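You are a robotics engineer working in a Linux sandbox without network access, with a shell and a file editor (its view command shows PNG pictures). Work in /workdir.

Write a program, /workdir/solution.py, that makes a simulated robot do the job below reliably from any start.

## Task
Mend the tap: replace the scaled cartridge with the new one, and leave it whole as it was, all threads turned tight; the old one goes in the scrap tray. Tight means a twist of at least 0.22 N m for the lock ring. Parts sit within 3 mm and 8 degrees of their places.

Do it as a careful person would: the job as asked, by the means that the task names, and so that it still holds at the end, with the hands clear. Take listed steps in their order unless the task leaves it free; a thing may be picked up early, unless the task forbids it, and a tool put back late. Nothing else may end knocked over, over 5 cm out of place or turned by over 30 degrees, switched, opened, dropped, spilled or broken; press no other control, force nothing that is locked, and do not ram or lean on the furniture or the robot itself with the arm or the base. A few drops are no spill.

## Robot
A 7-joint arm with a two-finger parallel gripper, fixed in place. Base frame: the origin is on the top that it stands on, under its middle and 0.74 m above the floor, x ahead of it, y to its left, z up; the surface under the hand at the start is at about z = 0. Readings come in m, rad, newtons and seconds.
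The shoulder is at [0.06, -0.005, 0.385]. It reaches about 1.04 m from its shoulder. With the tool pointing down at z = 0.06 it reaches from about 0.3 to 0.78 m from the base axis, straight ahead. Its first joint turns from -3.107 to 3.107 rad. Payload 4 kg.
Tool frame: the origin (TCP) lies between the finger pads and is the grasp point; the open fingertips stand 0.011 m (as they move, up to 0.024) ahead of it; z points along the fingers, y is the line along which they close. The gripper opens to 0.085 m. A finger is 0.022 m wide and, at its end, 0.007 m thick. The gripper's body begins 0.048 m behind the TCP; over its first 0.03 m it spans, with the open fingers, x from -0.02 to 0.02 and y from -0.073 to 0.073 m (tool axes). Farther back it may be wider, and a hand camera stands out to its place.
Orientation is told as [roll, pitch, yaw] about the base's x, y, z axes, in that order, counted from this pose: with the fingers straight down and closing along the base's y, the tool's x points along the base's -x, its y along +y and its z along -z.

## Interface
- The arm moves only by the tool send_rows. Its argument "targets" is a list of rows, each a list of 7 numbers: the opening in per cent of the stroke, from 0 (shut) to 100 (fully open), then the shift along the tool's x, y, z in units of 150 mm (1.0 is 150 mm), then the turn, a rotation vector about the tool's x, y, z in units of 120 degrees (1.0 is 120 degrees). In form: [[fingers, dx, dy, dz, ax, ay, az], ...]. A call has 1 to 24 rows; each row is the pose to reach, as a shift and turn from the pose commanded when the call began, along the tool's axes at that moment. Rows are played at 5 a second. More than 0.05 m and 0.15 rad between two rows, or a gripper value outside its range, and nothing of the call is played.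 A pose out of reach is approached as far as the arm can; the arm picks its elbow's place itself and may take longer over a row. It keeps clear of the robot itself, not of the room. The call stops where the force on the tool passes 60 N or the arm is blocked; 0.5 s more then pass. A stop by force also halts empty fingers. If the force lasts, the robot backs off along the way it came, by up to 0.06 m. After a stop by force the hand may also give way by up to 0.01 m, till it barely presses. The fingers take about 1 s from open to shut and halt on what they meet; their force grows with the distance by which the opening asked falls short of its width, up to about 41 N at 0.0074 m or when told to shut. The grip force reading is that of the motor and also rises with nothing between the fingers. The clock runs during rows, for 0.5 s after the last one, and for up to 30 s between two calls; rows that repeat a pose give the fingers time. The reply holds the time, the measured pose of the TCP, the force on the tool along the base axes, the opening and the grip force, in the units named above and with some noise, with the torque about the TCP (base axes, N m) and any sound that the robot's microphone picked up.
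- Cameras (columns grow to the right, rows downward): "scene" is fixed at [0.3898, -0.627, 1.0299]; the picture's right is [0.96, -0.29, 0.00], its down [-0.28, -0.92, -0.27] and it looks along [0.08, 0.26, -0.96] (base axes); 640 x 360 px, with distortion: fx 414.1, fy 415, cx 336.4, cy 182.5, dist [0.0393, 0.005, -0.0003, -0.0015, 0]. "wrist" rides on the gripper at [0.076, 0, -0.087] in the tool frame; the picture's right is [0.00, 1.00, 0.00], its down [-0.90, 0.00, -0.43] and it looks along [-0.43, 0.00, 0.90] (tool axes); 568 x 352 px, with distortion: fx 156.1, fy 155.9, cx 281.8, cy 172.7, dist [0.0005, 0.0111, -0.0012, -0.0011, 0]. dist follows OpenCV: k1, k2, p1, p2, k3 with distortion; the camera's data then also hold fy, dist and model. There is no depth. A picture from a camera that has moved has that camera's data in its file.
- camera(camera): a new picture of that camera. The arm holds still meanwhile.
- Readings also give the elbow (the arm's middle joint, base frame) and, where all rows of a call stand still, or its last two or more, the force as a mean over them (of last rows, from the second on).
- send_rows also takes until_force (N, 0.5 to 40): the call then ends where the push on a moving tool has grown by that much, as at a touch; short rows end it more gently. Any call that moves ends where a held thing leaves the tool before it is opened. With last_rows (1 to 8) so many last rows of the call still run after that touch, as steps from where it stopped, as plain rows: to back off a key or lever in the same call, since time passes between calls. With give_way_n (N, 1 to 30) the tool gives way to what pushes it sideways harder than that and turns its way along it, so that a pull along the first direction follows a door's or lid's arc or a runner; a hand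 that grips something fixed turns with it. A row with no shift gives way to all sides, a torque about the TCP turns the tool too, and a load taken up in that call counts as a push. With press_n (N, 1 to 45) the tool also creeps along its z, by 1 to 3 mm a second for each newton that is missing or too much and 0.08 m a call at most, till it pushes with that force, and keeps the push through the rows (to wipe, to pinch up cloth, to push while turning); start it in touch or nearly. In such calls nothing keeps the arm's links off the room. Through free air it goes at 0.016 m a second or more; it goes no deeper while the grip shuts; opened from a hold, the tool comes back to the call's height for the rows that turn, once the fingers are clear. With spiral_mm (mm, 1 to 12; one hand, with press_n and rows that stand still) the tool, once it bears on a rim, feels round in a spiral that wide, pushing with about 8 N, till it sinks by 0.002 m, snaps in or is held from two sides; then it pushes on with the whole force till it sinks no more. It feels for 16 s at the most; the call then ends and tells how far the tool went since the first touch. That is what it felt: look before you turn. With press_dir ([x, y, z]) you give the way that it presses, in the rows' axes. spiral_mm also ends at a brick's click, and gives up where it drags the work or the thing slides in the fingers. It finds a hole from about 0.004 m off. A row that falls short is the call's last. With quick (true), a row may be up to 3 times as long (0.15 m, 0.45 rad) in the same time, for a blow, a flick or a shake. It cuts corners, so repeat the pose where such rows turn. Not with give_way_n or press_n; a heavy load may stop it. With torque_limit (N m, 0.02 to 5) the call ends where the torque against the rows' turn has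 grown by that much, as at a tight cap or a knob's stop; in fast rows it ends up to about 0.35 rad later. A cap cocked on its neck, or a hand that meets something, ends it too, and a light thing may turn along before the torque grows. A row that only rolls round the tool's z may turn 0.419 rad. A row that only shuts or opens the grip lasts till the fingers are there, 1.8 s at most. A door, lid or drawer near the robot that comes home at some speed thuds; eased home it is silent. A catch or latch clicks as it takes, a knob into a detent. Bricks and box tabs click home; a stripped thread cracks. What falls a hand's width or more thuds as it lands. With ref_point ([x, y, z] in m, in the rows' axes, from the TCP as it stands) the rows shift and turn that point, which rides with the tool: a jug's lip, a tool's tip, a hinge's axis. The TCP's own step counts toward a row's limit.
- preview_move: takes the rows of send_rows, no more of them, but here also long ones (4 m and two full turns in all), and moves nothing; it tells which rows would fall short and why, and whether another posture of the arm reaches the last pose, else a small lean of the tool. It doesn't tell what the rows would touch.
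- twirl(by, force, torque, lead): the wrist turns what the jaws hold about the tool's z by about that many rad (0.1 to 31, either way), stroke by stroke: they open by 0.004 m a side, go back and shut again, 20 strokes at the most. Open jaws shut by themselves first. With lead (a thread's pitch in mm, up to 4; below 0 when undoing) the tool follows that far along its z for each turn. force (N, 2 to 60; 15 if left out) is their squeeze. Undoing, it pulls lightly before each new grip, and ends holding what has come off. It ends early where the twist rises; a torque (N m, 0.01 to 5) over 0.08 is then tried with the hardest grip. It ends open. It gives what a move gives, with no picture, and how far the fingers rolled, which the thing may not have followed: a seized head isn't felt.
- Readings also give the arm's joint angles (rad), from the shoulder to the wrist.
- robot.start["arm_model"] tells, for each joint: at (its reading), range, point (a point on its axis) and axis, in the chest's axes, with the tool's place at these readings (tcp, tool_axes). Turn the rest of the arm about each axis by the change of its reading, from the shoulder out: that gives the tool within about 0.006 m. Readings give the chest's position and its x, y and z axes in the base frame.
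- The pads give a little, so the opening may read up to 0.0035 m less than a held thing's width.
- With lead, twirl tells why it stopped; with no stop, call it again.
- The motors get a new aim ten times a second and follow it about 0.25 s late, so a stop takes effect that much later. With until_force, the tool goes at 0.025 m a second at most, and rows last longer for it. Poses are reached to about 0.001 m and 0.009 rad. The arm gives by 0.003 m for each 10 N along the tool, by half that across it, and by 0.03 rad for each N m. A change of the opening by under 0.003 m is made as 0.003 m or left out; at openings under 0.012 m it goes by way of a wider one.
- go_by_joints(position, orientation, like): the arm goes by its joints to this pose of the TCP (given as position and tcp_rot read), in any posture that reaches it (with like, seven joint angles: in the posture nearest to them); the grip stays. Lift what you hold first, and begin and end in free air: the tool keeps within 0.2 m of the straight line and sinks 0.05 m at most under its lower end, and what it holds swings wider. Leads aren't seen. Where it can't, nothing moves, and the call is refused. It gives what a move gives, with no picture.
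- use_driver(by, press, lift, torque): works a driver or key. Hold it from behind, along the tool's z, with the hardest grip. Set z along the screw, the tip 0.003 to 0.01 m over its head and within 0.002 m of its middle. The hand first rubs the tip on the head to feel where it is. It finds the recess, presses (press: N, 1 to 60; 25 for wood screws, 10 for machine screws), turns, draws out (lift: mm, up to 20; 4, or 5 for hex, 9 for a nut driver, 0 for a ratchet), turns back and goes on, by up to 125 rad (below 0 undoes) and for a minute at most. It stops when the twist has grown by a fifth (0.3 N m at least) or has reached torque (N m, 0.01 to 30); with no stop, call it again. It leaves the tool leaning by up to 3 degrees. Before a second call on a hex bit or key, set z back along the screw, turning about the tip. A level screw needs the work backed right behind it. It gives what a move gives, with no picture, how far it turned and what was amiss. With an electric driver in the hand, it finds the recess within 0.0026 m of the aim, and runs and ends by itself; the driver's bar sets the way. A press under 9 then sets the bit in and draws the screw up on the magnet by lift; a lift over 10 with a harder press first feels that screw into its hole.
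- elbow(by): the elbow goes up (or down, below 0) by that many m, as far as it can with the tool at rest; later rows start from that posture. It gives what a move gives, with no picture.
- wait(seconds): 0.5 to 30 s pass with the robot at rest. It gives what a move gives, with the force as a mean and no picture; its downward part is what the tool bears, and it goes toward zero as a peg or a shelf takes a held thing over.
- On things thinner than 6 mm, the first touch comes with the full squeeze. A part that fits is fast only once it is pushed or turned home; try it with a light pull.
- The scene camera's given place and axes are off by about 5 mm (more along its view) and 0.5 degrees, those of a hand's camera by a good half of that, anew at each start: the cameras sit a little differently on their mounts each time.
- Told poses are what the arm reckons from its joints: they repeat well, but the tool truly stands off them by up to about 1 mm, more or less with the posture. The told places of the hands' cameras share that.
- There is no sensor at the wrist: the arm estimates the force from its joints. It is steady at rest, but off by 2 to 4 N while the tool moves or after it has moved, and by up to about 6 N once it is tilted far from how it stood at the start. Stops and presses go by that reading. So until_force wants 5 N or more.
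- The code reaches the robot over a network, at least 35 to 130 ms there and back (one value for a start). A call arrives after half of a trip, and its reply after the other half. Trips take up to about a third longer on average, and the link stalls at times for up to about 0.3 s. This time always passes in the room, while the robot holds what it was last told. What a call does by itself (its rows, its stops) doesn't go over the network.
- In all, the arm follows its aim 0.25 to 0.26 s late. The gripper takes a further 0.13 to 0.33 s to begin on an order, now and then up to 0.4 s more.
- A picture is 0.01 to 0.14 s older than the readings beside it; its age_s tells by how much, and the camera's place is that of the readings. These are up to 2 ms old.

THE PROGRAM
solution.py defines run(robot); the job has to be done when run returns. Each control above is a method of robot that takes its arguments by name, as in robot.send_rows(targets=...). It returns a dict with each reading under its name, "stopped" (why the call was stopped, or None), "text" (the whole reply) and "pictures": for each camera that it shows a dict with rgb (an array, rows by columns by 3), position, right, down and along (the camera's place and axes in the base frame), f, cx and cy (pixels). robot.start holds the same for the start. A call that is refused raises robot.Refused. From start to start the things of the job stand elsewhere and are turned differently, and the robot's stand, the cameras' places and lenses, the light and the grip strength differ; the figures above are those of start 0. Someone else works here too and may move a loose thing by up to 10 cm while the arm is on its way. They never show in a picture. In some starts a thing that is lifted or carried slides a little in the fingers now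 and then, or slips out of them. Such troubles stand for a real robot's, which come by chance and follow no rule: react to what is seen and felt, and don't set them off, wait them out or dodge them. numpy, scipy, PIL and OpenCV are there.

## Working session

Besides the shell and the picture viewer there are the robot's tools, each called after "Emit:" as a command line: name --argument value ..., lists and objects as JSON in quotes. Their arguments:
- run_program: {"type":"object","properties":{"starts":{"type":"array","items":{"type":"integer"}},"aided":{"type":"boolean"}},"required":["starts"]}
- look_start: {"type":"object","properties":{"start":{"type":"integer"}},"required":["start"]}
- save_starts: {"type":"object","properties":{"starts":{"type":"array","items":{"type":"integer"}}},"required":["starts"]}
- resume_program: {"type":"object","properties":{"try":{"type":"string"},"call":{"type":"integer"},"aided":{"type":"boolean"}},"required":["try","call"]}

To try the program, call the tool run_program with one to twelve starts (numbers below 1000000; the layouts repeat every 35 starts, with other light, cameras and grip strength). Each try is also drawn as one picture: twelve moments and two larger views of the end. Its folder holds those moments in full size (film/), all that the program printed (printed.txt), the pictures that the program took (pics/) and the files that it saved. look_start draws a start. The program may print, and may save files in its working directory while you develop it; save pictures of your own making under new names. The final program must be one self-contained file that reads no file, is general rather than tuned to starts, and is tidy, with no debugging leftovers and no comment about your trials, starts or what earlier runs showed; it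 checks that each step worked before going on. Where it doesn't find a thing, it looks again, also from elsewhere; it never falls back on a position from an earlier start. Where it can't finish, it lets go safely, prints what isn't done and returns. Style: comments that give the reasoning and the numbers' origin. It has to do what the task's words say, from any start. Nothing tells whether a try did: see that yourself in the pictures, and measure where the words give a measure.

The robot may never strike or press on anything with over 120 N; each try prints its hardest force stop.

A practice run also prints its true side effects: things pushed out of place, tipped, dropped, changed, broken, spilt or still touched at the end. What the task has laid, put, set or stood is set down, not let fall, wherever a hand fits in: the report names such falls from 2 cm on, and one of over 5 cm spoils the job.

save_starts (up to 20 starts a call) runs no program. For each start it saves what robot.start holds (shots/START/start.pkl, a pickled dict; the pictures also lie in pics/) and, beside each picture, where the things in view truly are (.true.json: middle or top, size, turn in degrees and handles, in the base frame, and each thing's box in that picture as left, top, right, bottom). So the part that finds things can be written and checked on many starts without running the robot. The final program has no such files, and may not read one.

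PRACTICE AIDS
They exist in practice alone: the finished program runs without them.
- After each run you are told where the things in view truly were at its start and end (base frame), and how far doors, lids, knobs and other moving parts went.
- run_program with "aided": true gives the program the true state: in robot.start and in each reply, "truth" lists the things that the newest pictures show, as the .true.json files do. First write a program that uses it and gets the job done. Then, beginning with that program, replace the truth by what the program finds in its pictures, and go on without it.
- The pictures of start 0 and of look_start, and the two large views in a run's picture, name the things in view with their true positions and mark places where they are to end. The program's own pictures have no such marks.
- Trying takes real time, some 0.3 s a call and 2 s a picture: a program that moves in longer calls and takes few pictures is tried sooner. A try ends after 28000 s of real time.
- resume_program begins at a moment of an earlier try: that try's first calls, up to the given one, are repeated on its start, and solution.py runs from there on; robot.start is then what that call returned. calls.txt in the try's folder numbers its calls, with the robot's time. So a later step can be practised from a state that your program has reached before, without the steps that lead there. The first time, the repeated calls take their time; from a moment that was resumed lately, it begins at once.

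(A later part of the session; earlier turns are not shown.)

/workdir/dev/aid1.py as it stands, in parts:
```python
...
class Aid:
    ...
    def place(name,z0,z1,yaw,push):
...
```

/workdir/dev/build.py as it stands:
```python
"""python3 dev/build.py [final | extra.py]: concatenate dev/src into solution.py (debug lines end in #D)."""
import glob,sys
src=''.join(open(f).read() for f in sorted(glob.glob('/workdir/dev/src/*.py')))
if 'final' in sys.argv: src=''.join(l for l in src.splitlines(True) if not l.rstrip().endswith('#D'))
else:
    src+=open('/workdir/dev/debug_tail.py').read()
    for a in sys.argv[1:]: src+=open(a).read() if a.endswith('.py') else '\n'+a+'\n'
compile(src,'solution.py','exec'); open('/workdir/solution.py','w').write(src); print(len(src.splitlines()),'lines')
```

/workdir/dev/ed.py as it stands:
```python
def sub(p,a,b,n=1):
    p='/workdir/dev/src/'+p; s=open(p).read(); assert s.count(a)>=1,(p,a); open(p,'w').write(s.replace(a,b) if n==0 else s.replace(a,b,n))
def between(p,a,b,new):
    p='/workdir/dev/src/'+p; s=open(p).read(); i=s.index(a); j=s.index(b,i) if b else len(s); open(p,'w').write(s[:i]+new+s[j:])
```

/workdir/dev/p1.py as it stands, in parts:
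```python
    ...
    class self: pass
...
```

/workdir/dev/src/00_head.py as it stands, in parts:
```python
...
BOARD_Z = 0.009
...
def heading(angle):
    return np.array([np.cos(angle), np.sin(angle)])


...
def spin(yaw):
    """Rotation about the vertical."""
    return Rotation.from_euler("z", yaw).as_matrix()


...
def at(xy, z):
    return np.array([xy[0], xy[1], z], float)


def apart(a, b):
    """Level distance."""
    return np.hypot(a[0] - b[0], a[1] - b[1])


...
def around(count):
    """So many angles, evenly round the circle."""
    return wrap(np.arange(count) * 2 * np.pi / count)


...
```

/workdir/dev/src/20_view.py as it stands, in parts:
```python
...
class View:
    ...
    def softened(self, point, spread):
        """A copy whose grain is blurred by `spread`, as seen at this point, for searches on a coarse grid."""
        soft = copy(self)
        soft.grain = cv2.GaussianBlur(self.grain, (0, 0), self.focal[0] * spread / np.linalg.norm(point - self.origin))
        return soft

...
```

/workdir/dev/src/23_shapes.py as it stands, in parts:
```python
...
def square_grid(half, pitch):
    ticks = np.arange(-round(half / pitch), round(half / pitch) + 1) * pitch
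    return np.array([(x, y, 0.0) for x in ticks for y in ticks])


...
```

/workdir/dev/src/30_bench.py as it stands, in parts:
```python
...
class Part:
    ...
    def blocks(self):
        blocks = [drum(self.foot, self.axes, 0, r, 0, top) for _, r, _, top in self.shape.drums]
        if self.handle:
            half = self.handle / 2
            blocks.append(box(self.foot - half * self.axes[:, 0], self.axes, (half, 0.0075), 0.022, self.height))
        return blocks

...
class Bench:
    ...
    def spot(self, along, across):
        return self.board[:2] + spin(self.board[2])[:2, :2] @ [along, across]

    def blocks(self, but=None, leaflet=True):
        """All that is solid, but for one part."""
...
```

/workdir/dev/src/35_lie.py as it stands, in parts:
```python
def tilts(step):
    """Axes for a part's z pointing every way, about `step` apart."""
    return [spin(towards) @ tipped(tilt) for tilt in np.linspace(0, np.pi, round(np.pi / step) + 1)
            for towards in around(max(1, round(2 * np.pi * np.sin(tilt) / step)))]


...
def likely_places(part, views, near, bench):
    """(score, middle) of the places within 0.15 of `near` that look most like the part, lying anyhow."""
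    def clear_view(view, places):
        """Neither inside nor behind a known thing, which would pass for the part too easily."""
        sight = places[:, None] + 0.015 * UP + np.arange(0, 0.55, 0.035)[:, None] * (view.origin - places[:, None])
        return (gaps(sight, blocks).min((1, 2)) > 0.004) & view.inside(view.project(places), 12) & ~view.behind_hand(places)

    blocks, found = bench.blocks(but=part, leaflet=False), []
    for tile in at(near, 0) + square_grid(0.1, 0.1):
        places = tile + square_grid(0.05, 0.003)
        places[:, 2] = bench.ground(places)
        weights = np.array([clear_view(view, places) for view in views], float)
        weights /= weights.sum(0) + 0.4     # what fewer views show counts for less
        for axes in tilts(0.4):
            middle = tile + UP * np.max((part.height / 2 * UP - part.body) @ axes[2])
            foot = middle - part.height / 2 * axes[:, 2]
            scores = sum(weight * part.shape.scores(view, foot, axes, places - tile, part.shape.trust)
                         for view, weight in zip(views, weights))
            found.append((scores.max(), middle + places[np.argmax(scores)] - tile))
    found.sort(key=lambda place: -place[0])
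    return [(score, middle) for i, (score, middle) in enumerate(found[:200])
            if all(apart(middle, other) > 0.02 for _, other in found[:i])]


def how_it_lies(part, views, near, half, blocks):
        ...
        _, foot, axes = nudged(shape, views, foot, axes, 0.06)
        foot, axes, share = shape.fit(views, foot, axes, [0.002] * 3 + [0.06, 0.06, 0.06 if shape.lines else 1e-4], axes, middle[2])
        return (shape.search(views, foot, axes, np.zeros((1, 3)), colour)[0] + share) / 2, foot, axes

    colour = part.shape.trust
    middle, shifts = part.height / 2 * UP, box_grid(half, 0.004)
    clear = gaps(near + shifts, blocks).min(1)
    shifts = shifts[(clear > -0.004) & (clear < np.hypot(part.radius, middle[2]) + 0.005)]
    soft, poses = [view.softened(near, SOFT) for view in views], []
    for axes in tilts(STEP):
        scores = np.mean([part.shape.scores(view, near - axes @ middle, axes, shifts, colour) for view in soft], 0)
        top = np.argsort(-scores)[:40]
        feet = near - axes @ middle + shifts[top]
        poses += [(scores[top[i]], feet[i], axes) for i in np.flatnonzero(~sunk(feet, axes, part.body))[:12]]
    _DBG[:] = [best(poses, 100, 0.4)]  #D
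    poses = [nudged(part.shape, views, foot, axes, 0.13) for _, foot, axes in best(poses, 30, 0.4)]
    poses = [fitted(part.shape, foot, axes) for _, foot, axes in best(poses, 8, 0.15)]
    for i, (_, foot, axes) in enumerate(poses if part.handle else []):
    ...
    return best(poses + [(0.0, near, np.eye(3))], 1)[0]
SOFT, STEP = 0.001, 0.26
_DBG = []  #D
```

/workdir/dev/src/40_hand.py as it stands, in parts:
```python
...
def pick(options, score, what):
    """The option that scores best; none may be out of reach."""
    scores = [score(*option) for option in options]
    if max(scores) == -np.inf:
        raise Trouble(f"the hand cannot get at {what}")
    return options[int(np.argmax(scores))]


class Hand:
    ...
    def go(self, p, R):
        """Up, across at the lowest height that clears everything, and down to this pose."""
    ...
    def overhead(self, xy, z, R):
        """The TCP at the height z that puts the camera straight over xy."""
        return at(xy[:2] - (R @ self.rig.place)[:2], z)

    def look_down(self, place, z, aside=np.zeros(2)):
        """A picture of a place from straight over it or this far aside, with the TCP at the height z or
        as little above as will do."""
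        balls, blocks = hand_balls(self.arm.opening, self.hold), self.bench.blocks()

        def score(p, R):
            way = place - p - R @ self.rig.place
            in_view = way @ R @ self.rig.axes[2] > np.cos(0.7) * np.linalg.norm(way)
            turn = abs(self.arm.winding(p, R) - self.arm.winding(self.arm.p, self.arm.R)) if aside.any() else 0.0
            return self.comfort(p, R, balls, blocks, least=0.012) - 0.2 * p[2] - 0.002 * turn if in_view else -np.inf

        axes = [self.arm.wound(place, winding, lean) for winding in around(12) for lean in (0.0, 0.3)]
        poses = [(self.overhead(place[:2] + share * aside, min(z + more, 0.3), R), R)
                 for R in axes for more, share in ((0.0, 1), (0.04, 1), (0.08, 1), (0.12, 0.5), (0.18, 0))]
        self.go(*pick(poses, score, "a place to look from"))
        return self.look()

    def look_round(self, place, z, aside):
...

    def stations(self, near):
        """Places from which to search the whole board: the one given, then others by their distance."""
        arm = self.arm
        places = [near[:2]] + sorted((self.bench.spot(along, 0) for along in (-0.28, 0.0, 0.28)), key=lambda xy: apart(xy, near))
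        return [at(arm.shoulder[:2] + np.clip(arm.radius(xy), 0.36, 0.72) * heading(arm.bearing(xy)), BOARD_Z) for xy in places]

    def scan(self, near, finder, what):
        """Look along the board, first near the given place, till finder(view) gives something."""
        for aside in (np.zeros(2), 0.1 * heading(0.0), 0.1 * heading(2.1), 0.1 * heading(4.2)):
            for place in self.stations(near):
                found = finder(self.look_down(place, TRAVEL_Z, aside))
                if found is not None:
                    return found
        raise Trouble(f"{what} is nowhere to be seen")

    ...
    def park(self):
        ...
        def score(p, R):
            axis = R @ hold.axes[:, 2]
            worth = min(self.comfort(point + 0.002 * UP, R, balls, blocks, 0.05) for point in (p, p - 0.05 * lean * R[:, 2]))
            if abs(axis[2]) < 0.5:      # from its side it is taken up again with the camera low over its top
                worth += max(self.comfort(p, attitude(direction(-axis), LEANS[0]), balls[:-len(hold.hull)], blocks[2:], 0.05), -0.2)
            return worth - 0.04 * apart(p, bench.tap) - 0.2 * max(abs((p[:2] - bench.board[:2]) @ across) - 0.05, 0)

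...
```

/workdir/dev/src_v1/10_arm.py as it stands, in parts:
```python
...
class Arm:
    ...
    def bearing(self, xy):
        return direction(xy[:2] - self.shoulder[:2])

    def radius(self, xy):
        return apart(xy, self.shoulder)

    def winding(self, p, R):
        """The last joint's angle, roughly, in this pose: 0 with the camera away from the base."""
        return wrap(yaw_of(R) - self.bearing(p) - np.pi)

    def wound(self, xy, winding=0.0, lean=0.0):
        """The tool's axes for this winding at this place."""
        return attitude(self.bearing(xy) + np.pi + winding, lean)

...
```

```bash
cd /workdir; cat dev/src/20_view.py dev/src/23_shapes.py | cut -c1-170
```

```text
def sample(image, pixels, how=cv2.INTER_LINEAR):
    return cv2.remap(image, pixels.astype(np.float32), None, how)


class View:
    """One picture with its camera; for the hand's camera also the tool's (position, axes, opening)."""

    def __init__(self, picture):
        self.rgb = picture["rgb"].astype(np.float32)
        self.told_origin = np.array(picture["position"], float)
        # The axes are told to four places only, so they are made square again.
        self.told_axes = Rotation.from_matrix([picture["right"], picture["down"], picture["along"]]).as_matrix()
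        self.origin, self.axes, self.hand = self.told_origin, self.told_axes, None
        self.focal = np.array([picture["f"], picture.get("fy", picture["f"])])
        self.middle = np.array([picture["cx"], picture["cy"]])
        self.dist = np.array(picture.get("dist", np.zeros(5)), float)
        self.tinted = cache(lambda tint: tint(self.rgb).astype(np.float32))

    def project(self, points):
        """Pixels of base-frame points (any shape, last axis xyz); far outside for those not ahead."""
        q = (points - self.origin) @ self.axes.T
        ahead = q[..., 2] > 0.01
        depth = np.where(ahead, q[..., 2], 1.0)
        x, y = q[..., 0] / depth, q[..., 1] / depth
        rr = x * x + y * y
        k1, k2, p1, p2, k3 = self.dist
        gain = 1 + rr * (k1 + rr * (k2 + rr * k3))
        bent = np.stack([x * gain + 2 * p1 * x * y + p2 * (rr + 2 * x * x),
                         y * gain + p1 * (rr + 2 * y * y) + 2 * p2 * x * y], -1)
        # Well beyond the picture's corners the lens formula folds back into it.
        corner = np.sum((self.middle / self.focal) ** 2)
        return np.where((ahead & (rr < 1.5 * corner))[..., None], bent * self.focal + self.middle, -1e4)

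    def rays(self, pixels):
        flat = (np.reshape(pixels, (-1, 1, 2)) - self.middle) / self.focal
        flat = cv2.undistortPoints(flat.astype(float), np.eye(3), self.dist).reshape(-1, 2)
        return np.column_stack([flat, np.ones(len(flat))]) @ self.axes

    def on_level(self, pixels, z):
        """Where the pixels' rays meet the height z."""
        rays = self.rays(pixels)
        return self.origin + rays * ((z - self.origin[2]) / rays[:, 2:])

    def inside(self, pixels, margin=2):
        height, width = self.rgb.shape[:2]
        return np.all((pixels >= margin) & (pixels <= [width - 1 - margin, height - 1 - margin]), -1)

    def behind_hand(self, points):
        """Which points the fingers, their links or the palm hide, all taken as boxes."""
        if self.hand is None:
            return np.zeros(points.shape[:-1], bool)
        tcp, R, opening = self.hand
        eye, inner = (self.origin - tcp) @ R, opening / 2 + 0.0005
        way = (points - self.origin) @ R + 1e-9
        boxes = [((-0.04, -0.08, -0.1), (0.02, 0.08, -0.048))]
        for side in (-1, 1):
            boxes += [((-0.012, side * inner, -0.05), (0.012, side * (inner + 0.009), finger_lead(opening) + 0.001)),
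                      ((-0.02, side * (inner + 0.006), -0.05), (0.02, side * 0.075, -0.006))]
        hidden = False
        for corners in np.array(boxes):
            a, b = (corners[0] - eye) / way, (corners[1] - eye) / way
            hidden = hidden | (np.minimum(a, b).max(-1) < np.minimum(np.maximum(a, b).min(-1), 1))
        return hidden

    @cached_property
    def grain(self):
        """Each pixel's edge direction as (cos, sin) of its doubled angle, fading below 3 levels a pixel."""
        smooth = cv2.GaussianBlur(self.rgb, (0, 0), 0.7)
        gx, gy = cv2.Scharr(smooth, -1, 1, 0) / 32, cv2.Scharr(smooth, -1, 0, 1) / 32
        xx, yy, xy = (gx * gx).mean(-1), (gy * gy).mean(-1), (gx * gy).mean(-1)
        return np.stack([xx - yy, 2 * xy], -1) / (xx + yy + 3.0 ** 2)[..., None]

    def softened(self, point, spread):
        """A copy whose grain is blurred by `spread`, as seen at this point, for searches on a coarse grid."""
        soft = copy(self)
        soft.grain = cv2.GaussianBlur(self.grain, (0, 0), self.focal[0] * spread / np.linalg.norm(point - self.origin))
        return soft

    def across(self, points, onward):
        """The grain that an edge from each point towards its neighbour would have."""
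        x, y = np.moveaxis(self.project(onward) - self.project(points), -1, 0)
        return np.stack([y * y - x * x, -2 * x * y], -1) / (x * x + y * y + 1e-12)[..., None]

    def sweep(self, image, points, shifts):
        """An image's values at [shift, point]. The lens is taken to bend the points as it does unshifted."""
        q = (points - self.origin) @ self.axes.T
        bend = (self.project(points) - self.focal * q[:, :2] / q[:, 2:]).astype(np.float32)
        q, shifts = q.astype(np.float32).T, (shifts @ self.axes.T).astype(np.float32).T
        depth = shifts[2, :, None] + q[2]
        x, y = ((shifts[i, :, None] + q[i]) / depth * np.float32(self.focal[i]) + bend[:, i] for i in (0, 1))
        return cv2.remap(image, x, y, cv2.INTER_LINEAR)

    def plan(self, centre, half, z, pitch):
        """The picture laid flat at height z: colours [ix, iy], which are in view, and their places."""
        ticks = np.arange(-round(half / pitch), round(half / pitch) + 1) * pitch
        x, y = np.meshgrid(centre[0] + ticks, centre[1] + ticks, indexing="ij")
        points = np.stack([x, y, np.full_like(x, z)], -1)
        pixels = self.project(points)
        return sample(self.rgb, pixels), self.inside(pixels) & ~self.behind_hand(points), points[..., :2]


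def round_points(r, z, middle=(0.0, 0.0), spacing=0.002):
    """Points round a level circle, each with a neighbour, and the outward directions."""
    angles = np.linspace(0, 2 * np.pi, max(10, int(2 * np.pi * r / spacing)), endpoint=False)
    outward = np.column_stack([np.cos(angles), np.sin(angles), 0 * angles])
    points = at(middle, z) + r * outward
    return np.stack([points, points + 1e-4 * np.cross(UP, outward)], 1), outward


def brass(rgb):
    """0 on wood (ln green/blue about 0.35), 1 on brass (0.8 and more)."""
    return np.clip((np.log((rgb[..., 1] + 6) / (rgb[..., 2] + 6)) - 0.45) / 0.3, 0, 1)


def chrome(rgb):
    """1 on grey, 0 on wood, on the bench's green and on blue."""
    return np.clip(2 - abs(np.log((rgb[..., 1] + 6) / (rgb[..., 2] + 6)) - 0.08) / 0.12, 0, 1)


def blue(rgb):
    return np.clip(-warmth(rgb) / 0.3, 0, 1)


def tan(rgb):
    """1 on the old cartridge's scale, and on wood too; 0 on the plinth and in the tray."""
    return np.clip((warmth(rgb) - 0.25) / 0.15, 0, 1) * np.clip((0.55 - redness(rgb)) / 0.15, 0, 1)


def line_points(start, end, outward, spacing):
    """Points along a straight edge, each with a neighbour, and the outward directions."""
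    way = np.subtract(end, start)
    count = int(np.linalg.norm(way) / spacing)
    points = start + np.outer((np.arange(count) + 0.5) / max(count, 1), way)
    return np.stack([points, points + 1e-4 * way / np.linalg.norm(way)], 1), np.tile(outward, (count, 1))


class Shape:
    """What a part looks like, in its own axes from the middle of its foot.

    circles: (r, z, middle, contrast) of its round edges; lines: (start, end, outward) of straight ones;
    drums: (bore, r, bottom, top) that make up its bulk; tint: the test of the colour on the circles
    `coloured` (r, z), which what lies round the part should fail."""

    def __init__(self, circles, drums, tint, coloured, lines=()):
        self.circles, self.drums, self.tint, self.coloured, self.lines = circles, drums, tint, coloured, lines
        # The colour's weight in any pose and place: chrome mirrors what lies beside it, tan is the wood's too.
        self.trust = {chrome: 0.0, tan: 0.1}.get(tint, 0.3)
        self.marks = [(*round_points(r, z, middle), contrast) for r, z, middle, contrast in circles]
        self.marks += [(*line_points(*line, 0.002), None) for line in lines]
        halo = [(r + 0.005, z) for _, r, bottom, top in drums for z in (bottom - 0.003, top + 0.003)]
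        self.inner, self.outer = (np.concatenate([round_points(r, z, spacing=0.008)[0][:, 0] for r, z in rings])
                                  for rings in (coloured, halo))

    def visible(self, points, eye):
        """Which points have no drum's wall between them and the eye; a foot's edge shows up to 1.3 mm high."""
        way = eye - points + 1e-9
        nearest = -np.sum(points[:, :2] * way[:, :2], 1) / np.sum(way[:, :2] ** 2, 1)
        clear = np.ones(len(points), bool)
        for bore, r, bottom, top in self.drums:
            enter, leave = np.clip(np.sort([(z - points[:, 2]) / way[:, 2] for z in (bottom + 0.0013, top)], 0), 0, 1)
            first, closest, last = (np.linalg.norm(points[:, :2] + share[:, None] * way[:, :2], axis=1)
                                    for share in (enter, np.clip(nearest, enter, leave), leave))
            clear &= (leave - enter < 1e-4) | (closest > r - 0.0002) | (np.maximum(first, last) < bore + 0.0002)
        return clear

    def edges(self, view, foot, R):
        """(points, outward, contrast) for each edge that the part does not hide, its drums' flanks included."""
        eye = (view.origin - foot) @ R
        marks, off_axis = list(self.marks), np.hypot(*eye[:2])
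        for _, r, bottom, top in self.drums:
            for side in (-1, 1) if off_axis > 1.5 * r else ():
                outward = at(heading(direction(eye) + side * np.arccos(r / off_axis)), 0)
                marks.append((*line_points(r * outward + bottom * UP, r * outward + top * UP, outward, 0.002), None))
        clear = self.visible(np.concatenate([points[:, 0] for points, _, _ in marks]), eye)
        for (points, outward, contrast), keep in zip(marks, np.split(clear, np.cumsum([len(m[0]) for m in marks]))):
            if keep.sum() > 1:
                yield points[keep], outward[keep], contrast

    def scores(self, view, foot, R, shifts, colour=0.4):
        """How like the part the picture is at each place foot + shifts, by edge directions and colour: 0..1."""
        eye = (view.origin - foot) @ R
        points = foot + np.concatenate([points for points, _, _ in self.edges(view, foot, R)])[::2] @ R.T
        points = points[view.inside(view.project(points[:, 0])) & ~view.behind_hand(points[:, 0])]
        if len(points) < 8:
            return np.zeros(len(shifts))
        # An edge that runs away from the camera counts for less, as it shows shorter.
        way = points[:, 0] - view.origin
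        length = np.linalg.norm(np.cross(points[:, 1] - points[:, 0], way), axis=1) / np.linalg.norm(way, axis=1)
        wanted = view.across(points[:, 0], points[:, 1]) * length[:, None] / length.sum()
        grain = view.sweep(view.grain, points[:, 0], shifts)
        score = (1 - colour) * grain.reshape(len(shifts), -1) @ wanted.astype(np.float32).ravel()
        # A point is seen beside the part if one far behind it is visible.
        for patch, sign in ((self.inner[self.visible(self.inner, eye)], colour),
                            (self.outer[self.visible(2 * self.outer - eye, eye)], -colour)):
            if colour and len(patch):
                score += sign * view.sweep(view.tinted(self.tint), foot + patch @ R.T, shifts).mean(1)
        return score

    def search(self, views, foot, R, shifts, colour=0.4, cost=0.0):
        """The best of the places foot + shifts over these views: (score, place).

        With a `cost` for each m of shift, the part stays put unless the pictures speak against that."""
        scores = np.mean([self.scores(view, foot, R, shifts, colour) for view in views], 0)
        best = np.argmax(scores - cost * np.linalg.norm(shifts, axis=1))
        return float(scores[best]), foot + shifts[best]

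    def fit(self, views, foot, R, slack, axes=np.eye(3), pivot=0.0):
        """Fit the edges: (foot, axes of the part, share of its edges that were found).

        `slack` is the spread expected about the pose given, in shift and in turn along `axes`.
        The part turns about the point at the height `pivot` over its foot."""
        def pose(change):
            turned = Rotation.from_rotvec(axes @ change[3:]).as_matrix() @ R
            return foot + axes @ change[:3] + pivot * (R - turned)[:, 2], turned

        def misses(change):
            p, turned = pose(change)
            return np.concatenate([np.sum((view.project(p + points @ turned.T) - pixels) * normals, 1)
                                   for view, points, pixels, normals in marks])

        slack, change = np.asarray(slack, float), np.zeros(6)
        for reach in (3.0, 2.0, 1.5):
            (p, turned), marks, sought = pose(change), [], 0
            for view in views:
                for points, outward, contrast in self.edges(view, p, turned):
                    placed = p + points @ turned.T
                    pixels, normals, slope = find_edges(view, placed, outward @ turned.T, reach, contrast)
                    marks.append((view, points[slope > 2.5, 0], pixels[slope > 2.5], normals[slope > 2.5]))
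                    sought += np.sum(~view.behind_hand(placed[:, 0]))
            change = slack * least_squares(lambda c: np.r_[0.8 * damped(misses(c * slack), reach / 4), c],
                                           change / slack, max_nfev=12).x
        return *pose(change), np.sum(abs(misses(change)) < 0.7) / max(sought, 1)


def damped(misses, scale):
    """Misses (pixels) that count ever less beyond `scale`, since some edges found are the wrong ones."""
    return np.sign(misses) * scale * np.sqrt(np.log1p((misses / scale) ** 2))


def square_grid(half, pitch):
    ticks = np.arange(-round(half / pitch), round(half / pitch) + 1) * pitch
    return np.array([(x, y, 0.0) for x in ticks for y in ticks])


AXIS = (0.0, 0.0)
BLUE_INSIDE, RED_INSIDE = np.array([0.5, 0.0, -0.5]), np.array([-0.5, 0.5, 0.0])
LEVER = Shape([(0.0208, 0.0299, AXIS, None), (0.0234, 0.0011, AXIS, None), (0.0057, 0.0, AXIS, None),
               (0.0027, 0.0299, (DOTS[0], DOTS[1]), RED_INSIDE), (0.0027, 0.0299, (DOTS[0], -DOTS[1]), BLUE_INSIDE)],
              [(0.0, 0.0234, 0.0, 0.026), (0.0, 0.0208, 0.026, 0.0299)], chrome, [(0.016, 0.0299), (0.016, 0.0)])
# With its handle the lever is found more surely, but only where its turn about the hub is known.
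HANDLE = [((-0.0875, y, z), (-0.024, y, z), (0.0, np.sign(y), 0.0)) for y in (-0.0075, 0.0075) for z in (0.0295, 0.022)]
WHOLE_LEVER = Shape(LEVER.circles, LEVER.drums, chrome, LEVER.coloured, HANDLE)
SHROUD = Shape([(0.0132, 0.027, AXIS, None), (0.0278, 0.0005, AXIS, None), (0.0278, 0.020, AXIS, None)],
               [(0.026, 0.0278, 0.0, 0.020), (0.0132, 0.024, 0.024, 0.027)], chrome, [(0.019, 0.027), (0.019, 0.025)])
RING = Shape([(0.024, 0.0153, AXIS, None), (0.0125, 0.0153, AXIS, None), (0.0241, 0.0012, AXIS, None)],
             [(0.021, 0.024, 0.0, 0.0153), (0.0125, 0.021, 0.0125, 0.0153)], brass, [(0.018, 0.0153), (0.018, 0.0125)])
CARTRIDGE = Shape([(0.0171, 0.0082, AXIS, BLUE_INSIDE), (0.0173, 0.0369, AXIS, BLUE_INSIDE),
                   (0.012, 0.0369, AXIS, -BLUE_INSIDE), (0.012, 0.0494, AXIS, None), (0.0171, 0.0, AXIS, None)],
                  [(0.0, 0.0171, 0.0, 0.0369), (0.0, 0.012, 0.0369, 0.0494), (0.0, 0.006, 0.0494, 0.068)],
                  blue, [(0.015, 0.037), (0.0172, 0.03), (0.0172, 0.015)])
SCALED = Shape([(r, z, middle, None) for r, z, middle, _ in CARTRIDGE.circles[1:]], CARTRIDGE.drums,
               tan, CARTRIDGE.coloured)
# In the tap only the cartridge's top shows, inside the neck.
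SUNK = Shape(CARTRIDGE.circles[1:4], CARTRIDGE.drums[1:], blue, CARTRIDGE.coloured[:1])
NECK = Shape([(0.0178, 0.0125, AXIS, None), (0.0206, 0.0125, AXIS, None)], [(0.0178, 0.0206, 0.0, 0.0125)],
             brass, [(0.0192, 0.0125)])


def turned_copies(points, foot, R, turns):
    """A part's points for each of these turns about its own axis: (turn, point, xyz)."""
    return foot + np.einsum("ij,tjk,nk->tni", R, spin(turns), points)


def handle_turn(views, foot, R, turns):
    """(score, turn) that fits the edges of the lever's handle; unlike its dots they outlast glare."""
    edges = np.concatenate([line_points(*line, 0.003)[0] for line in HANDLE[::2]])
    points, onward = turned_copies(edges[:, 0], foot, R, turns), turned_copies(edges[:, 1], foot, R, turns)
    total = count = 0
    for view in views:
        pixels = view.project(points)
        seen = view.inside(pixels) & ~view.behind_hand(points)
        agreement = np.sum(sample(view.grain, pixels) * view.across(points, onward), -1)
        total, count = total + np.sum(agreement * seen, 1), count + seen.sum(1)
    return crest(turns, total / np.maximum(count, len(edges) / 2))


def lug_turn(views, foot, R, turns):
    """(score, turn) that fits the white lug at the cartridge's -y.

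    In the lesser of red and blue it is twice as bright as the wood or the blue body beside it."""
    lug = np.array([(x, -r, z) for x in (-0.002, 0.0, 0.002) for r, z in ((0.0186, 0.031), (0.0198, 0.031))])
    best = np.zeros(len(turns))
    for view in views:
        white = np.log(np.minimum(view.rgb[..., 0], view.rgb[..., 2]) + 20)
        levels, seen = [], True
        for aside in (0.0, -0.42, 0.42):
            points = turned_copies(lug, foot, R, turns + aside)
            levels.append(sample(white, view.project(points)).mean(1))
            clear = CARTRIDGE.visible((points.reshape(-1, 3) - foot) @ R, (view.origin - foot) @ R)
            seen &= np.all(clear.reshape(len(turns), -1) & ~view.behind_hand(points), 1)
        best = np.maximum(best, np.where(seen, levels[0] - np.maximum(*levels[1:]), 0))
    return crest(turns, best)


def crest(turns, scores):
    """The top score and the middle of the hump that it stands on."""
    top = np.argmax(scores)
    offsets = wrap(turns - turns[top])
    weights = np.maximum(scores - 0.6 * scores[top], 0) * (abs(offsets) < 0.25) + 1e-9 * (offsets == 0)
    return float(scores[top]), turns[top] + weights @ offsets / weights.sum()
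```

```bash
cd /workdir; python3 - <<'E'
exec(open('dev/ed.py').read())
sub('40_hand.py','(p, p - 0.05 * lean * R[:, 2])','(p, p - 0.05 * abs(lean) * R[:, 2])')
between('40_hand.py','    def stations(self','    def scan(','''    def stations(self, near):
        """Places round which to search the whole board: the one given, then others by their distance."""
        others = sorted((self.bench.spot(along, 0) for along in (-0.28, 0.0, 0.28)), key=lambda xy: apart(xy, near))
        return [at(xy, BOARD_Z) for xy in [near] + others]

''')
between('40_hand.py','        axes = [self.arm.wound(place, winding, lean) for winding','        self.go(*pick(poses, score, "a place to look from"))','''        axes = [self.arm.wound(place, winding, lean) for winding in around(12) for lean in (0.0, 0.3)]
        # Where the arm does not reach, the nearest place that it does reach has to serve.
        spots = [(self.arm.nearest(place[:2] + share * aside), min(z + more, 0.3))
                 for more, share in ((0.0, 1), (0.04, 1), (0.08, 1), (0.12, 0.5), (0.18, 0))]
        poses = [(self.overhead(*spot, R), R) for R in axes for spot in spots]
''')
sub('10_arm.py','''    def winding(self, p, R):''','''    def nearest(self, xy):
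        """The place nearest to this one that the camera can be brought over."""
        return self.shoulder[:2] + np.clip(self.radius(xy), 0.3, 0.78) * heading(self.bearing(xy))

    def winding(self, p, R):''')
sub('35_lie.py','''    blocks, found = bench.blocks(but=part, leaflet=False), []
    for tile in at(near, 0) + square_grid(0.1, 0.1):
        places = tile + square_grid(0.05, 0.003)
''','''    blocks, level, found = bench.blocks(but=part, leaflet=False), spin(bench.board[2]), []
    for tile in at(near, 0) + square_grid(0.1, 0.1) @ level.T:
        places = tile + square_grid(0.05, 0.003) @ level.T
''')
sub('35_lie.py','''view.softened(near, SOFT)''','''view.softened(near, 0.001)''')
sub('35_lie.py','''tilts(STEP)''','''tilts(0.26)''')
sub('35_lie.py','''SOFT, STEP = 0.001, 0.26\n''','')
E
cat > dev/sum3.py <<'E'
"""recovery-centred log summary"""
import sys,re,os
for d in sys.argv[1:]:
    print('==',d.split('start')[1]); on=False; last=None
    for l in open(d+'/log.txt'):
        w=l.split()
        if len(w)<3 or not w[1].startswith('#'): print(l.rstrip()[:200]); continue
        t=' '.join(w[2:])
        if t.startswith(('INJECT','PRINT')) and 'mended' not in t: on=True
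        if t.startswith('STEP'): on=False
        if t.startswith('truth') and not on: continue
        if on or t.startswith(('wrist flip','END','!short')):
            if t.startswith(('grip','!heard: pop','!stopped stopped in row')) and 'held thing' in t+' held thing'*(t.startswith(('grip','!heard'))): continue
            if t==last: continue
            last=t
            t=re.sub(r'(\d\.\d{3})\d+',r'\1',t).replace('slipped out of the fingers','slipped').replace('cartridge','cart').replace('[ ','[').replace(' ]',']')
            if t.startswith('PRINT'): t='<'+t.split(': ',1)[-1]+'>'
            if t.startswith('inspect'): t=re.sub(r'\[.*?\] 0\.0\d+ ','',t,1)
            print(w[0],w[1],t[:int(os.environ.get('W',130))])
E
python3 dev/build.py "DROPS=2" "RATE={'lev':.5,'shr':.3,'loc':.3,'sca':.3,'new':.3}" "SALT=1"
```

```text
1955 lines
```

Emit:
run_program --starts '[0,1,2,3,4,5,6,7]' --aided true

```text
start 0: the program ran to its end; ended at 601 s after 376 calls; force stops 0; side effects: none; picture: runs/028_start0/film.png
truly, at the start (base frame, m): mixer tap middle [0.324, -0.374, 0.083], turned 15.0 degrees; cartridge middle [0.612, -0.478, 0.043], turned 104.0 degrees; dome shroud middle [0.353, -0.366, 0.158], turned 15.0 degrees; tap lever middle [0.322, -0.374, 0.188], turned 15.0 degrees; scrap tray top [0.652, -0.35, 0.013], turned 172.0 degrees; mixer tap leaflet middle [0.515, -0.005, 0.133], turned -9.0 degrees; mixer tap kit board middle [0.417, -0.372, 0.005], turned 2.0 degrees
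truly, at the end (base frame, m): mixer tap middle [0.324, -0.374, 0.083], turned 15.0 degrees; cartridge middle [0.612, -0.478, 0.043], turned 104.0 degrees; dome shroud middle [0.353, -0.366, 0.158], turned 15.0 degrees; tap lever middle [0.019, -0.466, 0.024], turned 20.0 degrees; scaled cartridge middle [0.354, -0.368, 0.157], turned 15.0 degrees; scrap tray top [0.654, -0.325, 0.013], turned 173.0 degrees; scrap tray middle [0.654, -0.325, 0.023], turned 173.0 degrees; mixer tap kit board middle [0.417, -0.372, 0.005], turned 2.0 degrees
take the lever off: the lever slipped out of the fingers
take the lever off: the lever slipped out of the fingers
take the lever off: the hand cannot get at the lever
take the lever off: the hand cannot get at the lever
take the lever off: the hand cannot get at the lever
take the lever off: the hand cannot get at the lever
take the lever off: the hand cannot get at the lever
take the lever off: the fingers missed the lever
Not done: take the lever off; take the shroud off; take the lock ring off; put the scaled cartridge in the tray; put the new cartridge in; screw the lock ring tight; snap the shroud on; snap the lever on.

start 1: the program ran to its end; ended at 868 s after 541 calls; force stops 0; side effects: none; picture: runs/028_start1/film.png
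truly, at the start (base frame, m): mixer tap middle [0.048, -0.509, 0.083], turned -57.0 degrees; cartridge middle [0.116, -0.725, 0.043], turned 143.0 degrees; dome shroud middle [0.064, -0.534, 0.158], turned -57.0 degrees; tap lever middle [0.047, -0.507, 0.188], turned -57.0 degrees; scrap tray top [0.204, -0.664, 0.013], turned -40.0 degrees; mixer tap kit board middle [0.035, -0.492, 0.005], turned -46.0 degrees; mixer tap leaflet middle [0.341, -0.307, 0.133], turned -59.0 degrees
truly, at the end (base frame, m): mixer tap middle [0.048, -0.509, 0.083], turned -57.0 degrees; dome shroud middle [0.064, -0.535, 0.158], turned 67.0 degrees; tap lever middle [0.047, -0.507, 0.188], turned -57.0 degrees; scaled cartridge middle [0.205, -0.665, 0.047], turned -45.0 degrees; scrap tray top [0.204, -0.664, 0.013], turned -40.0 degrees; mixer tap kit board middle [0.035, -0.492, 0.005], turned -46.0 degrees; scrap tray middle [0.204, -0.664, 0.023], turned -40.0 degrees; mixer tap leaflet middle [0.341, -0.307, 0.133], turned -59.0 degrees
take the shroud off: the shroud slipped out of the fingers
screw the lock ring tight: the lock ring slipped out of the fingers
The tap is mended, and the scaled cartridge stands in the tray.

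start 2: the program ran to its end; ended at 404 s after 259 calls; force stops 0; side effects: none; picture: runs/028_start2/film.png
truly, at the start (base frame, m): mixer tap middle [0.098, -0.534, 0.083], turned -42.0 degrees; cartridge middle [0.058, -0.691, 0.043], turned -172.0 degrees; dome shroud middle [0.12, -0.554, 0.158], turned -42.0 degrees; tap lever middle [0.097, -0.532, 0.188], turned -42.0 degrees; scrap tray top [0.225, -0.801, 0.013], turned 13.0 degrees; mixer tap kit board middle [0.101, -0.565, 0.005], turned -46.0 degrees
truly, at the end (base frame, m): mixer tap middle [0.099, -0.534, 0.083], turned -42.0 degrees; cartridge middle [0.058, -0.691, 0.043], turned -172.0 degrees; lock ring middle [0.121, -0.554, 0.155], turned -42.0 degrees; dome shroud middle [-0.113, -0.3, 0.022], turned -61.0 degrees; tap lever middle [-0.1, -0.415, 0.024], turned 40.0 degrees; scaled cartridge middle [0.12, -0.555, 0.157], turned -42.0 degrees; scrap tray top [0.225, -0.801, 0.013], turned 13.0 degrees; mixer tap kit board middle [0.101, -0.565, 0.005], turned -46.0 degrees; mixer tap leaflet middle [0.361, -0.324, 0.133], turned -36.0 degrees; scrap tray middle [0.225, -0.801, 0.023], turned 13.0 degrees
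take the lever off: the lever slipped out of the fingers
take the lock ring off: the arm was stopped on its way
take the lock ring off: the lock ring does not come away
take the lock ring off: the lock ring does not come away
take the lock ring off: row 1 steps farther than a row can; nothing moved
take the lock ring off: row 1 steps farther than a row can; nothing moved
take the lock ring off: row 1 steps farther than a row can; nothing moved
take the lock ring off: row 1 steps farther than a row can; nothing moved
take the lock ring off: row 1 steps farther than a row can; nothing moved
Not done: take the lock ring off; put the scaled cartridge in the tray; put the new cartridge in; screw the lock ring tight; snap the shroud on; snap the lever on.

start 3: the program ran to its end; ended at 844 s after 563 calls; force stops 0; side effects: none; picture: runs/028_start3/film.png
truly, at the start (base frame, m): mixer tap middle [-0.009, -0.493, 0.083], turned -53.0 degrees; cartridge middle [0.146, -0.63, 0.043], turned 35.0 degrees; dome shroud middle [0.009, -0.518, 0.158], turned -53.0 degrees; tap lever middle [-0.01, -0.492, 0.188], turned -53.0 degrees; scrap tray top [0.242, -0.736, 0.013], turned -44.0 degrees; mixer tap kit board middle [-0.001, -0.527, 0.005], turned -44.0 degrees; mixer tap leaflet middle [0.177, -0.3, 0.133], turned -42.0 degrees
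truly, at the end (base frame, m): mixer tap middle [-0.009, -0.494, 0.083], turned -53.0 degrees; dome shroud middle [0.009, -0.518, 0.158], turned -130.0 degrees; tap lever middle [-0.01, -0.492, 0.188], turned -53.0 degrees; scaled cartridge middle [0.244, -0.733, 0.047], turned -45.0 degrees; scrap tray top [0.242, -0.736, 0.013], turned -44.0 degrees; mixer tap kit board middle [-0.001, -0.527, 0.005], turned -44.0 degrees; mixer tap leaflet middle [0.177, -0.3, 0.133], turned -42.0 degrees; scrap tray middle [0.242, -0.736, 0.023], turned -44.0 degrees
take the shroud off: the shroud slipped out of the fingers
screw the lock ring tight: the lock ring slipped out of the fingers
The tap is mended, and the scaled cartridge stands in the tray.

start 4: the program ran to its end; ended at 179 s after 108 calls; force stops 0; side effects: none; picture: runs/028_start4/film.png
truly, at the start (base frame, m): mixer tap middle [0.073, -0.457, 0.083], turned -35.0 degrees; cartridge middle [0.126, -0.713, 0.043], turned -2.0 degrees; dome shroud middle [0.098, -0.474, 0.158], turned -35.0 degrees; tap lever middle [0.071, -0.456, 0.188], turned -35.0 degrees; scrap tray top [0.337, -0.707, 0.013], turned -46.0 degrees; mixer tap kit board middle [0.099, -0.492, 0.005], turned -46.0 degrees
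truly, at the end (base frame, m): mixer tap middle [0.073, -0.457, 0.083], turned -35.0 degrees; cartridge middle [0.126, -0.713, 0.043], turned -2.0 degrees; dome shroud middle [0.098, -0.474, 0.158], turned -35.0 degrees; tap lever middle [-0.104, -0.231, 0.024], turned -80.0 degrees; scaled cartridge middle [0.097, -0.475, 0.157], turned -35.0 degrees; scrap tray top [0.337, -0.707, 0.013], turned -46.0 degrees; mixer tap kit board middle [0.099, -0.492, 0.005], turned -46.0 degrees
take the lever off: the lever slipped out of the fingers
take the lever off: the arm was stopped on its way
take the lever off: the arm was stopped on its way
take the lever off: the arm was stopped on its way
take the lever off: the arm was stopped on its way
take the lever off: the arm was stopped on its way
take the lever off: the arm was stopped on its way
take the lever off: the arm was stopped on its way
Not done: take the lever off; take the shroud off; take the lock ring off; put the scaled cartridge in the tray; put the new cartridge in; screw the lock ring tight; snap the shroud on; snap the lever on.

start 5: the program ran to its end; ended at 806 s after 489 calls; force stops 0; side effects: none; picture: runs/028_start5/film.png
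truly, at the start (base frame, m): mixer tap middle [0.085, -0.479, 0.083], turned -53.0 degrees; cartridge middle [0.123, -0.683, 0.043], turned -79.0 degrees; dome shroud middle [0.103, -0.504, 0.158], turned -53.0 degrees; tap lever middle [0.084, -0.478, 0.188], turned -53.0 degrees; scrap tray top [0.315, -0.618, 0.013], turned 21.0 degrees; mixer tap leaflet middle [0.351, -0.296, 0.133], turned -38.0 degrees
truly, at the end (base frame, m): mixer tap middle [0.085, -0.479, 0.083], turned -53.0 degrees; cartridge middle [0.123, -0.683, 0.043], turned -79.0 degrees; dome shroud middle [0.103, -0.503, 0.158], turned -53.0 degrees; tap lever middle [-0.03, -0.332, 0.024], turned -145.0 degrees; scaled cartridge middle [0.102, -0.504, 0.157], turned -53.0 degrees; scrap tray top [0.315, -0.618, 0.013], turned 21.0 degrees; mixer tap kit board middle [0.155, -0.522, 0.005], turned -45.0 degrees; mixer tap leaflet middle [0.351, -0.296, 0.133], turned -38.0 degrees
take the lever off: the lever slipped out of the fingers
take the lever off: the hand cannot get at the lever
take the lever off: the hand cannot get at the lever
take the lever off: the hand cannot get at the lever
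take the lever off: the fingers missed the lever
take the lever off: the fingers met something on their way down
take the lever off: the fingers missed the lever
take the lever off: the arm was stopped on its way
Not done: take the lever off; take the shroud off; take the lock ring off; put the scaled cartridge in the tray; put the new cartridge in; screw the lock ring tight; snap the shroud on; snap the lever on.

start 6: the program ran to its end; ended at 632 s after 383 calls; force stops 0; side effects: none; picture: runs/028_start6/film.png
truly, at the start (base frame, m): mixer tap middle [0.054, -0.48, 0.083], turned -48.0 degrees; cartridge middle [0.105, -0.676, 0.043], turned 116.0 degrees; dome shroud middle [0.074, -0.502, 0.158], turned -48.0 degrees; tap lever middle [0.053, -0.478, 0.188], turned -48.0 degrees; scrap tray top [0.296, -0.701, 0.013], turned -43.0 degrees; mixer tap leaflet middle [0.336, -0.325, 0.133], turned -34.0 degrees; mixer tap kit board middle [0.047, -0.498, 0.005], turned -43.0 degrees
truly, at the end (base frame, m): mixer tap middle [0.054, -0.48, 0.083], turned -48.0 degrees; cartridge middle [0.105, -0.676, 0.043], turned 116.0 degrees; dome shroud middle [0.074, -0.502, 0.158], turned -48.0 degrees; tap lever middle [-0.241, -0.332, 0.027], turned -84.0 degrees; scaled cartridge middle [0.073, -0.503, 0.157], turned -48.0 degrees; scrap tray top [0.314, -0.683, 0.013], turned -43.0 degrees; scrap tray middle [0.314, -0.683, 0.023], turned -43.0 degrees; mixer tap leaflet middle [0.336, -0.325, 0.133], turned -34.0 degrees; mixer tap kit board middle [0.047, -0.498, 0.005], turned -43.0 degrees
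take the lever off: the lever slipped out of the fingers
take the lever off: the fingers missed the lever
take the lever off: the fingers missed the lever
take the lever off: the fingers missed the lever
take the lever off: the fingers missed the lever
take the lever off: the fingers missed the lever
take the lever off: the fingers missed the lever
take the lever off: the arm was stopped on its way
Not done: take the lever off; take the shroud off; take the lock ring off; put the scaled cartridge in the tray; put the new cartridge in; screw the lock ring tight; snap the shroud on; snap the lever on.

start 7: the program ran to its end; ended at 911 s after 582 calls; force stops 0; side effects: none; picture: runs/028_start7/film.png
truly, at the start (base frame, m): mixer tap middle [0.521, -0.047, 0.083], turned 37.0 degrees; cartridge middle [0.678, 0.034, 0.043], turned -150.0 degrees; dome shroud middle [0.545, -0.029, 0.158], turned 37.0 degrees; tap lever middle [0.519, -0.048, 0.188], turned 37.0 degrees; scrap tray top [0.765, 0.257, 0.013], turned 45.0 degrees; mixer tap leaflet middle [0.365, 0.343, 0.133], turned 48.0 degrees
truly, at the end (base frame, m): mixer tap middle [0.521, -0.047, 0.083], turned 37.0 degrees; dome shroud middle [0.545, -0.029, 0.158], turned 37.0 degrees; tap lever middle [0.519, -0.048, 0.188], turned 36.0 degrees; scaled cartridge middle [0.764, 0.261, 0.047], turned 46.0 degrees; scrap tray top [0.765, 0.257, 0.013], turned 45.0 degrees; mixer tap kit board middle [0.552, 0.017, 0.005], turned 45.0 degrees
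put the scaled cartridge in the tray: the scaled cartridge slipped out of the fingers
screw the lock ring tight: the lock ring slipped out of the fingers
screw the lock ring tight: the lock ring slipped out of the fingers
The tap is mended, and the scaled cartridge stands in the tray.
```

```bash
cd /workdir; python3 dev/sum3.py runs/028_start{0,2,4} | cut -c1-170 | awk '!/likely/' | head -150
```

```text
== 0
129 #22 INJECT lever 0.027 [0.352, -0.365, 0.231] 0.0
133 #22 <the lever slipped>
140 #23 truth tap lever [0.322, -0.374, 0.189] 15.0 0
147 #26 inspect lever score 0.68 middle [0.321 -0.373 0.188] tilt 0
180 #28 <the lever slipped>
187 #29 truth tap lever [0.493, -0.357, 0.029] -179.0 174
187 #29 truth scaled cart [0.354, -0.368, 0.157] 15.0 0
194 #32 truth lock ring [0.353, -0.366, 0.155] 15.0 0
194 #32 inspect lever score 0.48 middle [0.323 -0.374 0.156] tilt 12
194 #32 <the hand cannot get at the lever>
215 #36 inspect lever score 0.5 middle [0.326 -0.372 0.145] tilt 29
215 #36 <the hand cannot get at the lever>
238 #40 inspect lever score 0.5 middle [0.323 -0.373 0.157] tilt 12
238 #40 <the hand cannot get at the lever>
260 #44 inspect lever score 0.49 middle [0.323 -0.373 0.157] tilt 14
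260 #44 <the hand cannot get at the lever>
283 #48 inspect lever score 0.51 middle [0.326 -0.372 0.145] tilt 29
283 #48 <the hand cannot get at the lever>
307 #52 inspect lever score 0.42 middle [0.322 -0.371 0.171] tilt 15
349 #59 inspect lever score 0.77 middle [0.492 -0.356 0.030] tilt 176
349 #59 pick_up lever width 0.047 lean -0.46 roll -0.03 winding 1.42 room 0.000
374 #59 away [0.295 0. 0.955] True [0.06 1.2 0.03]
374 #59 park lever [0.058 -0.433 0.037] lean 1.2 winding 0.82 room 0.086
386 #59 stand lever True 0.2
399 #60 truth tap lever [0.019, -0.466, 0.024] 20.0 89
418 #66 inspect lever score 0.33 middle [0.045 -0.482 0.035] tilt 97
436 #70 inspect lever score 0.0 middle [-0.001 -0.519 0.053] tilt 0
455 #74 inspect lever score 0.36 middle [0.042 -0.486 0.041] tilt 98
489 #81 inspect lever score 0.36 middle [0.197 -0.386 0.038] tilt 101
511 #85 inspect lever score 0.42 middle [0.277 -0.365 0.081] tilt 82
554 #95 inspect lever score 0.38 middle [0.701 -0.488 0.062] tilt 94
573 #99 inspect lever score 0.63 middle [0.609 -0.351 0.028] tilt 85
573 #99 pick_up lever width 0.047 lean 0.05 roll 0.0 winding 0.48 room 0.007
597 #99 <the fingers missed the lever>
597 #99 <take the lever off; take the shroud off; take the lock ring off; put the scaled cart in the tray; put the new cart in; screw the 
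601 #99 END cpu 207
== 2
92 #16 INJECT lever 0.275 [-0.095, -0.393, 0.230] 0.0
97 #16 <the lever slipped>
103 #17 truth tap lever [-0.17, -0.475, 0.024] -22.0 180
106 #18 truth scaled cart [0.119, -0.555, 0.157] -42.0 0
125 #23 inspect lever score 0.7 middle [-0.169 -0.473 0.024] tilt 178
125 #23 pick_up lever width 0.047 lean -0.41 roll 0.03 winding -0.17 room 0.057
152 #23 away [0. 0. 1.] True [0.11 1.2 0.03]
152 #23 park lever [-0.167 -0.351 0.037] lean 1.2 winding 1.33 room 0.165
152 #23 wrist flip True [-2.855, 1.148, -0.089, 1.876, 1.986, -1.051, -0.161]
164 #23 stand lever True -1.1
176 #24 truth tap lever [-0.183, -0.391, 0.027] 42.0 88
196 #30 inspect lever score 0.58 middle [-0.184 -0.389 0.027] tilt 90
196 #30 pick_up lever width 0.047 lean -0.4 roll -0.0 winding 1.26 room 0.063
221 #30 away [0. 0. 1.] True [0.26 1.18 0.02]
221 #30 park lever [-0.062 -0.389 0.027] lean 1.18 winding 1.06 room 0.061
230 #30 stand lever True 0.6
242 #31 truth tap lever [-0.1, -0.415, 0.024] 40.0 0
266 #37 inspect lever score 0.72 middle [-0.099 -0.414 0.023] tilt 1
320 #42 !short [0.121, -0.553, 0.232]
position: [0.1213, -0.5536, 0.2327]
tcp_rot: [-0.002, -0.002, 0.934]
contact_force: [0.3, 0.2, 0.5]
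moment: [0.01, -0.02, 0.22]
opening: 0.0725
grasp_force: 0.0
joint angles: [-0.88, 1.433, 1.915, 1.374, 1.642, -1.934, -3.06]
elbow: [0.3159, -0.3311, 0.436]
out of reach, approached as f
320 #42 <the arm was stopped on its way>
332 #46 inspect lock ring score 0.63 middle [0.121 -0.554 0.161] tilt 15
332 #46 pick_up lock ring width 0.048 lean 0.01 roll -0.0 winding 0.57 room 0.011
352 #46 away [0. 0. 1.] False [0.29 -0.26 0.02]
355 #46 <the lock ring does not come away>
361 #47 truth lock ring [0.121, -0.554, 0.155] -42.0 0
361 #47 truth scaled cart [0.12, -0.555, 0.157] -42.0 0
368 #50 inspect lock ring score 0.63 middle [0.121 -0.553 0.160] tilt 9
368 #50 pick_up lock ring width 0.048 lean -0.0 roll -0.16 winding -0.16 room 0.010
392 #50 away [0. 0. 1.] False [0.3 -0. 0.02]
394 #50 <the lock ring does not come away>
397 #50 <row 1 steps farther than a row can; nothing moved>
402 #50 <take the lock ring off; put the scaled cart in the tray; put the new cart in; screw the lock ring tight; snap the shroud on; snap
404 #50 END cpu 85
== 4
108 #19 INJECT lever 0.033 [0.098, -0.474, 0.231] 0.033
112 #19 <the lever slipped>
119 #20 truth tap lever [0.078, -0.461, 0.166] -31.0 78
121 #21 truth scaled cart [0.097, -0.475, 0.157] -35.0 0
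127 #23 truth lock ring [0.098, -0.474, 0.155] -35.0 0
127 #23 inspect lever score 0.52 middle [0.080 -0.458 0.165] tilt 78
127 #23 pick_up lever width 0.047 lean -0.18 roll 0.0 winding -2.21 room 0.024
153 #23 away [-0.209 0.209 0.955] True [0.28 1.18 0.02]
153 #23 park lever [-0.127 -0.295 0.031] lean 1.18 winding 1.34 room 0.049
153 #23 wrist flip True [-0.908, 0.243, 1.011, 2.492, 0.848, -0.112, -1.084]
165 #23 !short [-0.070, -0.366, 0.268]
165 #23 go failed [-0.127 -0.295 0.049] [-0.070 -0.366 0.268] clock: 164.9
position: [-0.0706, -0.3665, 0.2681]
tcp_rot: [-0.005, 0.656, 1.211]
contact_force: [4.5, -2.1, -0.6]
moment: [0.05, 0.29, -0.32]
opening: 0.0467
grasp_force: 26.3
joint angles: [-2.573, 0.251, -0.773, 2.529, -0.723, -0.311, 0.714]
elbow: [-0.0289, -0.0479, 0.793]
out of reach, approach
165 #23 <the arm was stopped on its way>
165 #23 park lever [-0.127 -0.295 0.031] lean 1.18 winding 1.34 room 0.049
166 #23 !short [-0.070, -0.366, 0.269]
166 #23 go failed [-0.127 -0.295 0.049] [-0.070 -0.366 0.269] clock: 166.1
position: [-0.0708, -0.3666, 0.2691]
tcp_rot: [-0.004, 0.655, 1.222]
contact_force: [4.3, -1.9, 0.3]
moment: [0.09, 0.21, -0.26]
opening: 0.0467
grasp_force: 26.6
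joint angles: [-2.681, 0.281, -0.902, 2.524, -0.824, -0.337, 0.834]
elbow: [-0.044, -0.043, 0.79]
out of reach, approached a
166 #23 <the arm was stopped on its way>
166 #23 park lever [-0.127 -0.295 0.031] lean 1.18 winding 1.34 room 0.049
168 #23 !short [-0.073, -0.365, 0.269]
168 #23 go failed [-0.127 -0.295 0.049] [-0.073 -0.365 0.269] clock: 168.0
position: [-0.0737, -0.3658, 0.2692]
tcp_rot: [0.0, 0.667, 1.251]
contact_force: [5.1, -1.1, -0.5]
moment: [0.04, 0.32, -0.37]
opening: 0.0467
grasp_force: 26.9
joint angles: [-2.979, 0.668, -1.492, 2.529, -1.225, -0.789, 1.304]
elbow: [-0.1939, -0.0302, 0.7191]
out of reach, approached
168 #23 <the arm was stopped on its way>
168 #23 park lever [-0.127 -0.295 0.031] lean 1.18 winding 1.34 room 0.049
169 #23 !short [-0.074, -0.366, 0.269]
169 #23 go failed [-0.127 -0.295 0.049] [-0.074 -0.366 0.269] clock: 169.0
position: [-0.0749, -0.366, 0.2699]
tcp_rot: [0.0, 0.667, 1.269]
contact_force: [4.3, -2.1, 0.4]
moment: [0.23, 0.23, -0.38]
opening: 0.0467
grasp_force: 26.4
joint angles: [-3.002, 0.67, -1.496, 2.524, -1.225, -0.766, 1.337]
elbow: [-0.1949, -0.025, 0.7188]
out of reach, approached as
169 #23 <the arm was stopped on its way>
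169 #23 park lever [-0.127 -0.295 0.031] lean 1.18 winding 1.34 room 0.049
170 #23 !short [-0.076, -0.365, 0.270]
170 #23 go failed [-0.127 -0.295 0.049] [-0.076 -0.365 0.270] clock: 170.1
position: [-0.0762, -0.3653, 0.2706]
tcp_rot: [0.0, 0.677, 1.286]
contact_force: [4.6, -2.8, -1.2]
moment: [0.24, 0.34, -0.46]
opening: 0.0467/workdir/dev/sum3.py:18: DeprecationWarning: 'count' is passed as positional argument
  if t.startswith('inspect'): t=re.sub(r'\[.*?\] 0\.0\d+ ','',t,1)
```

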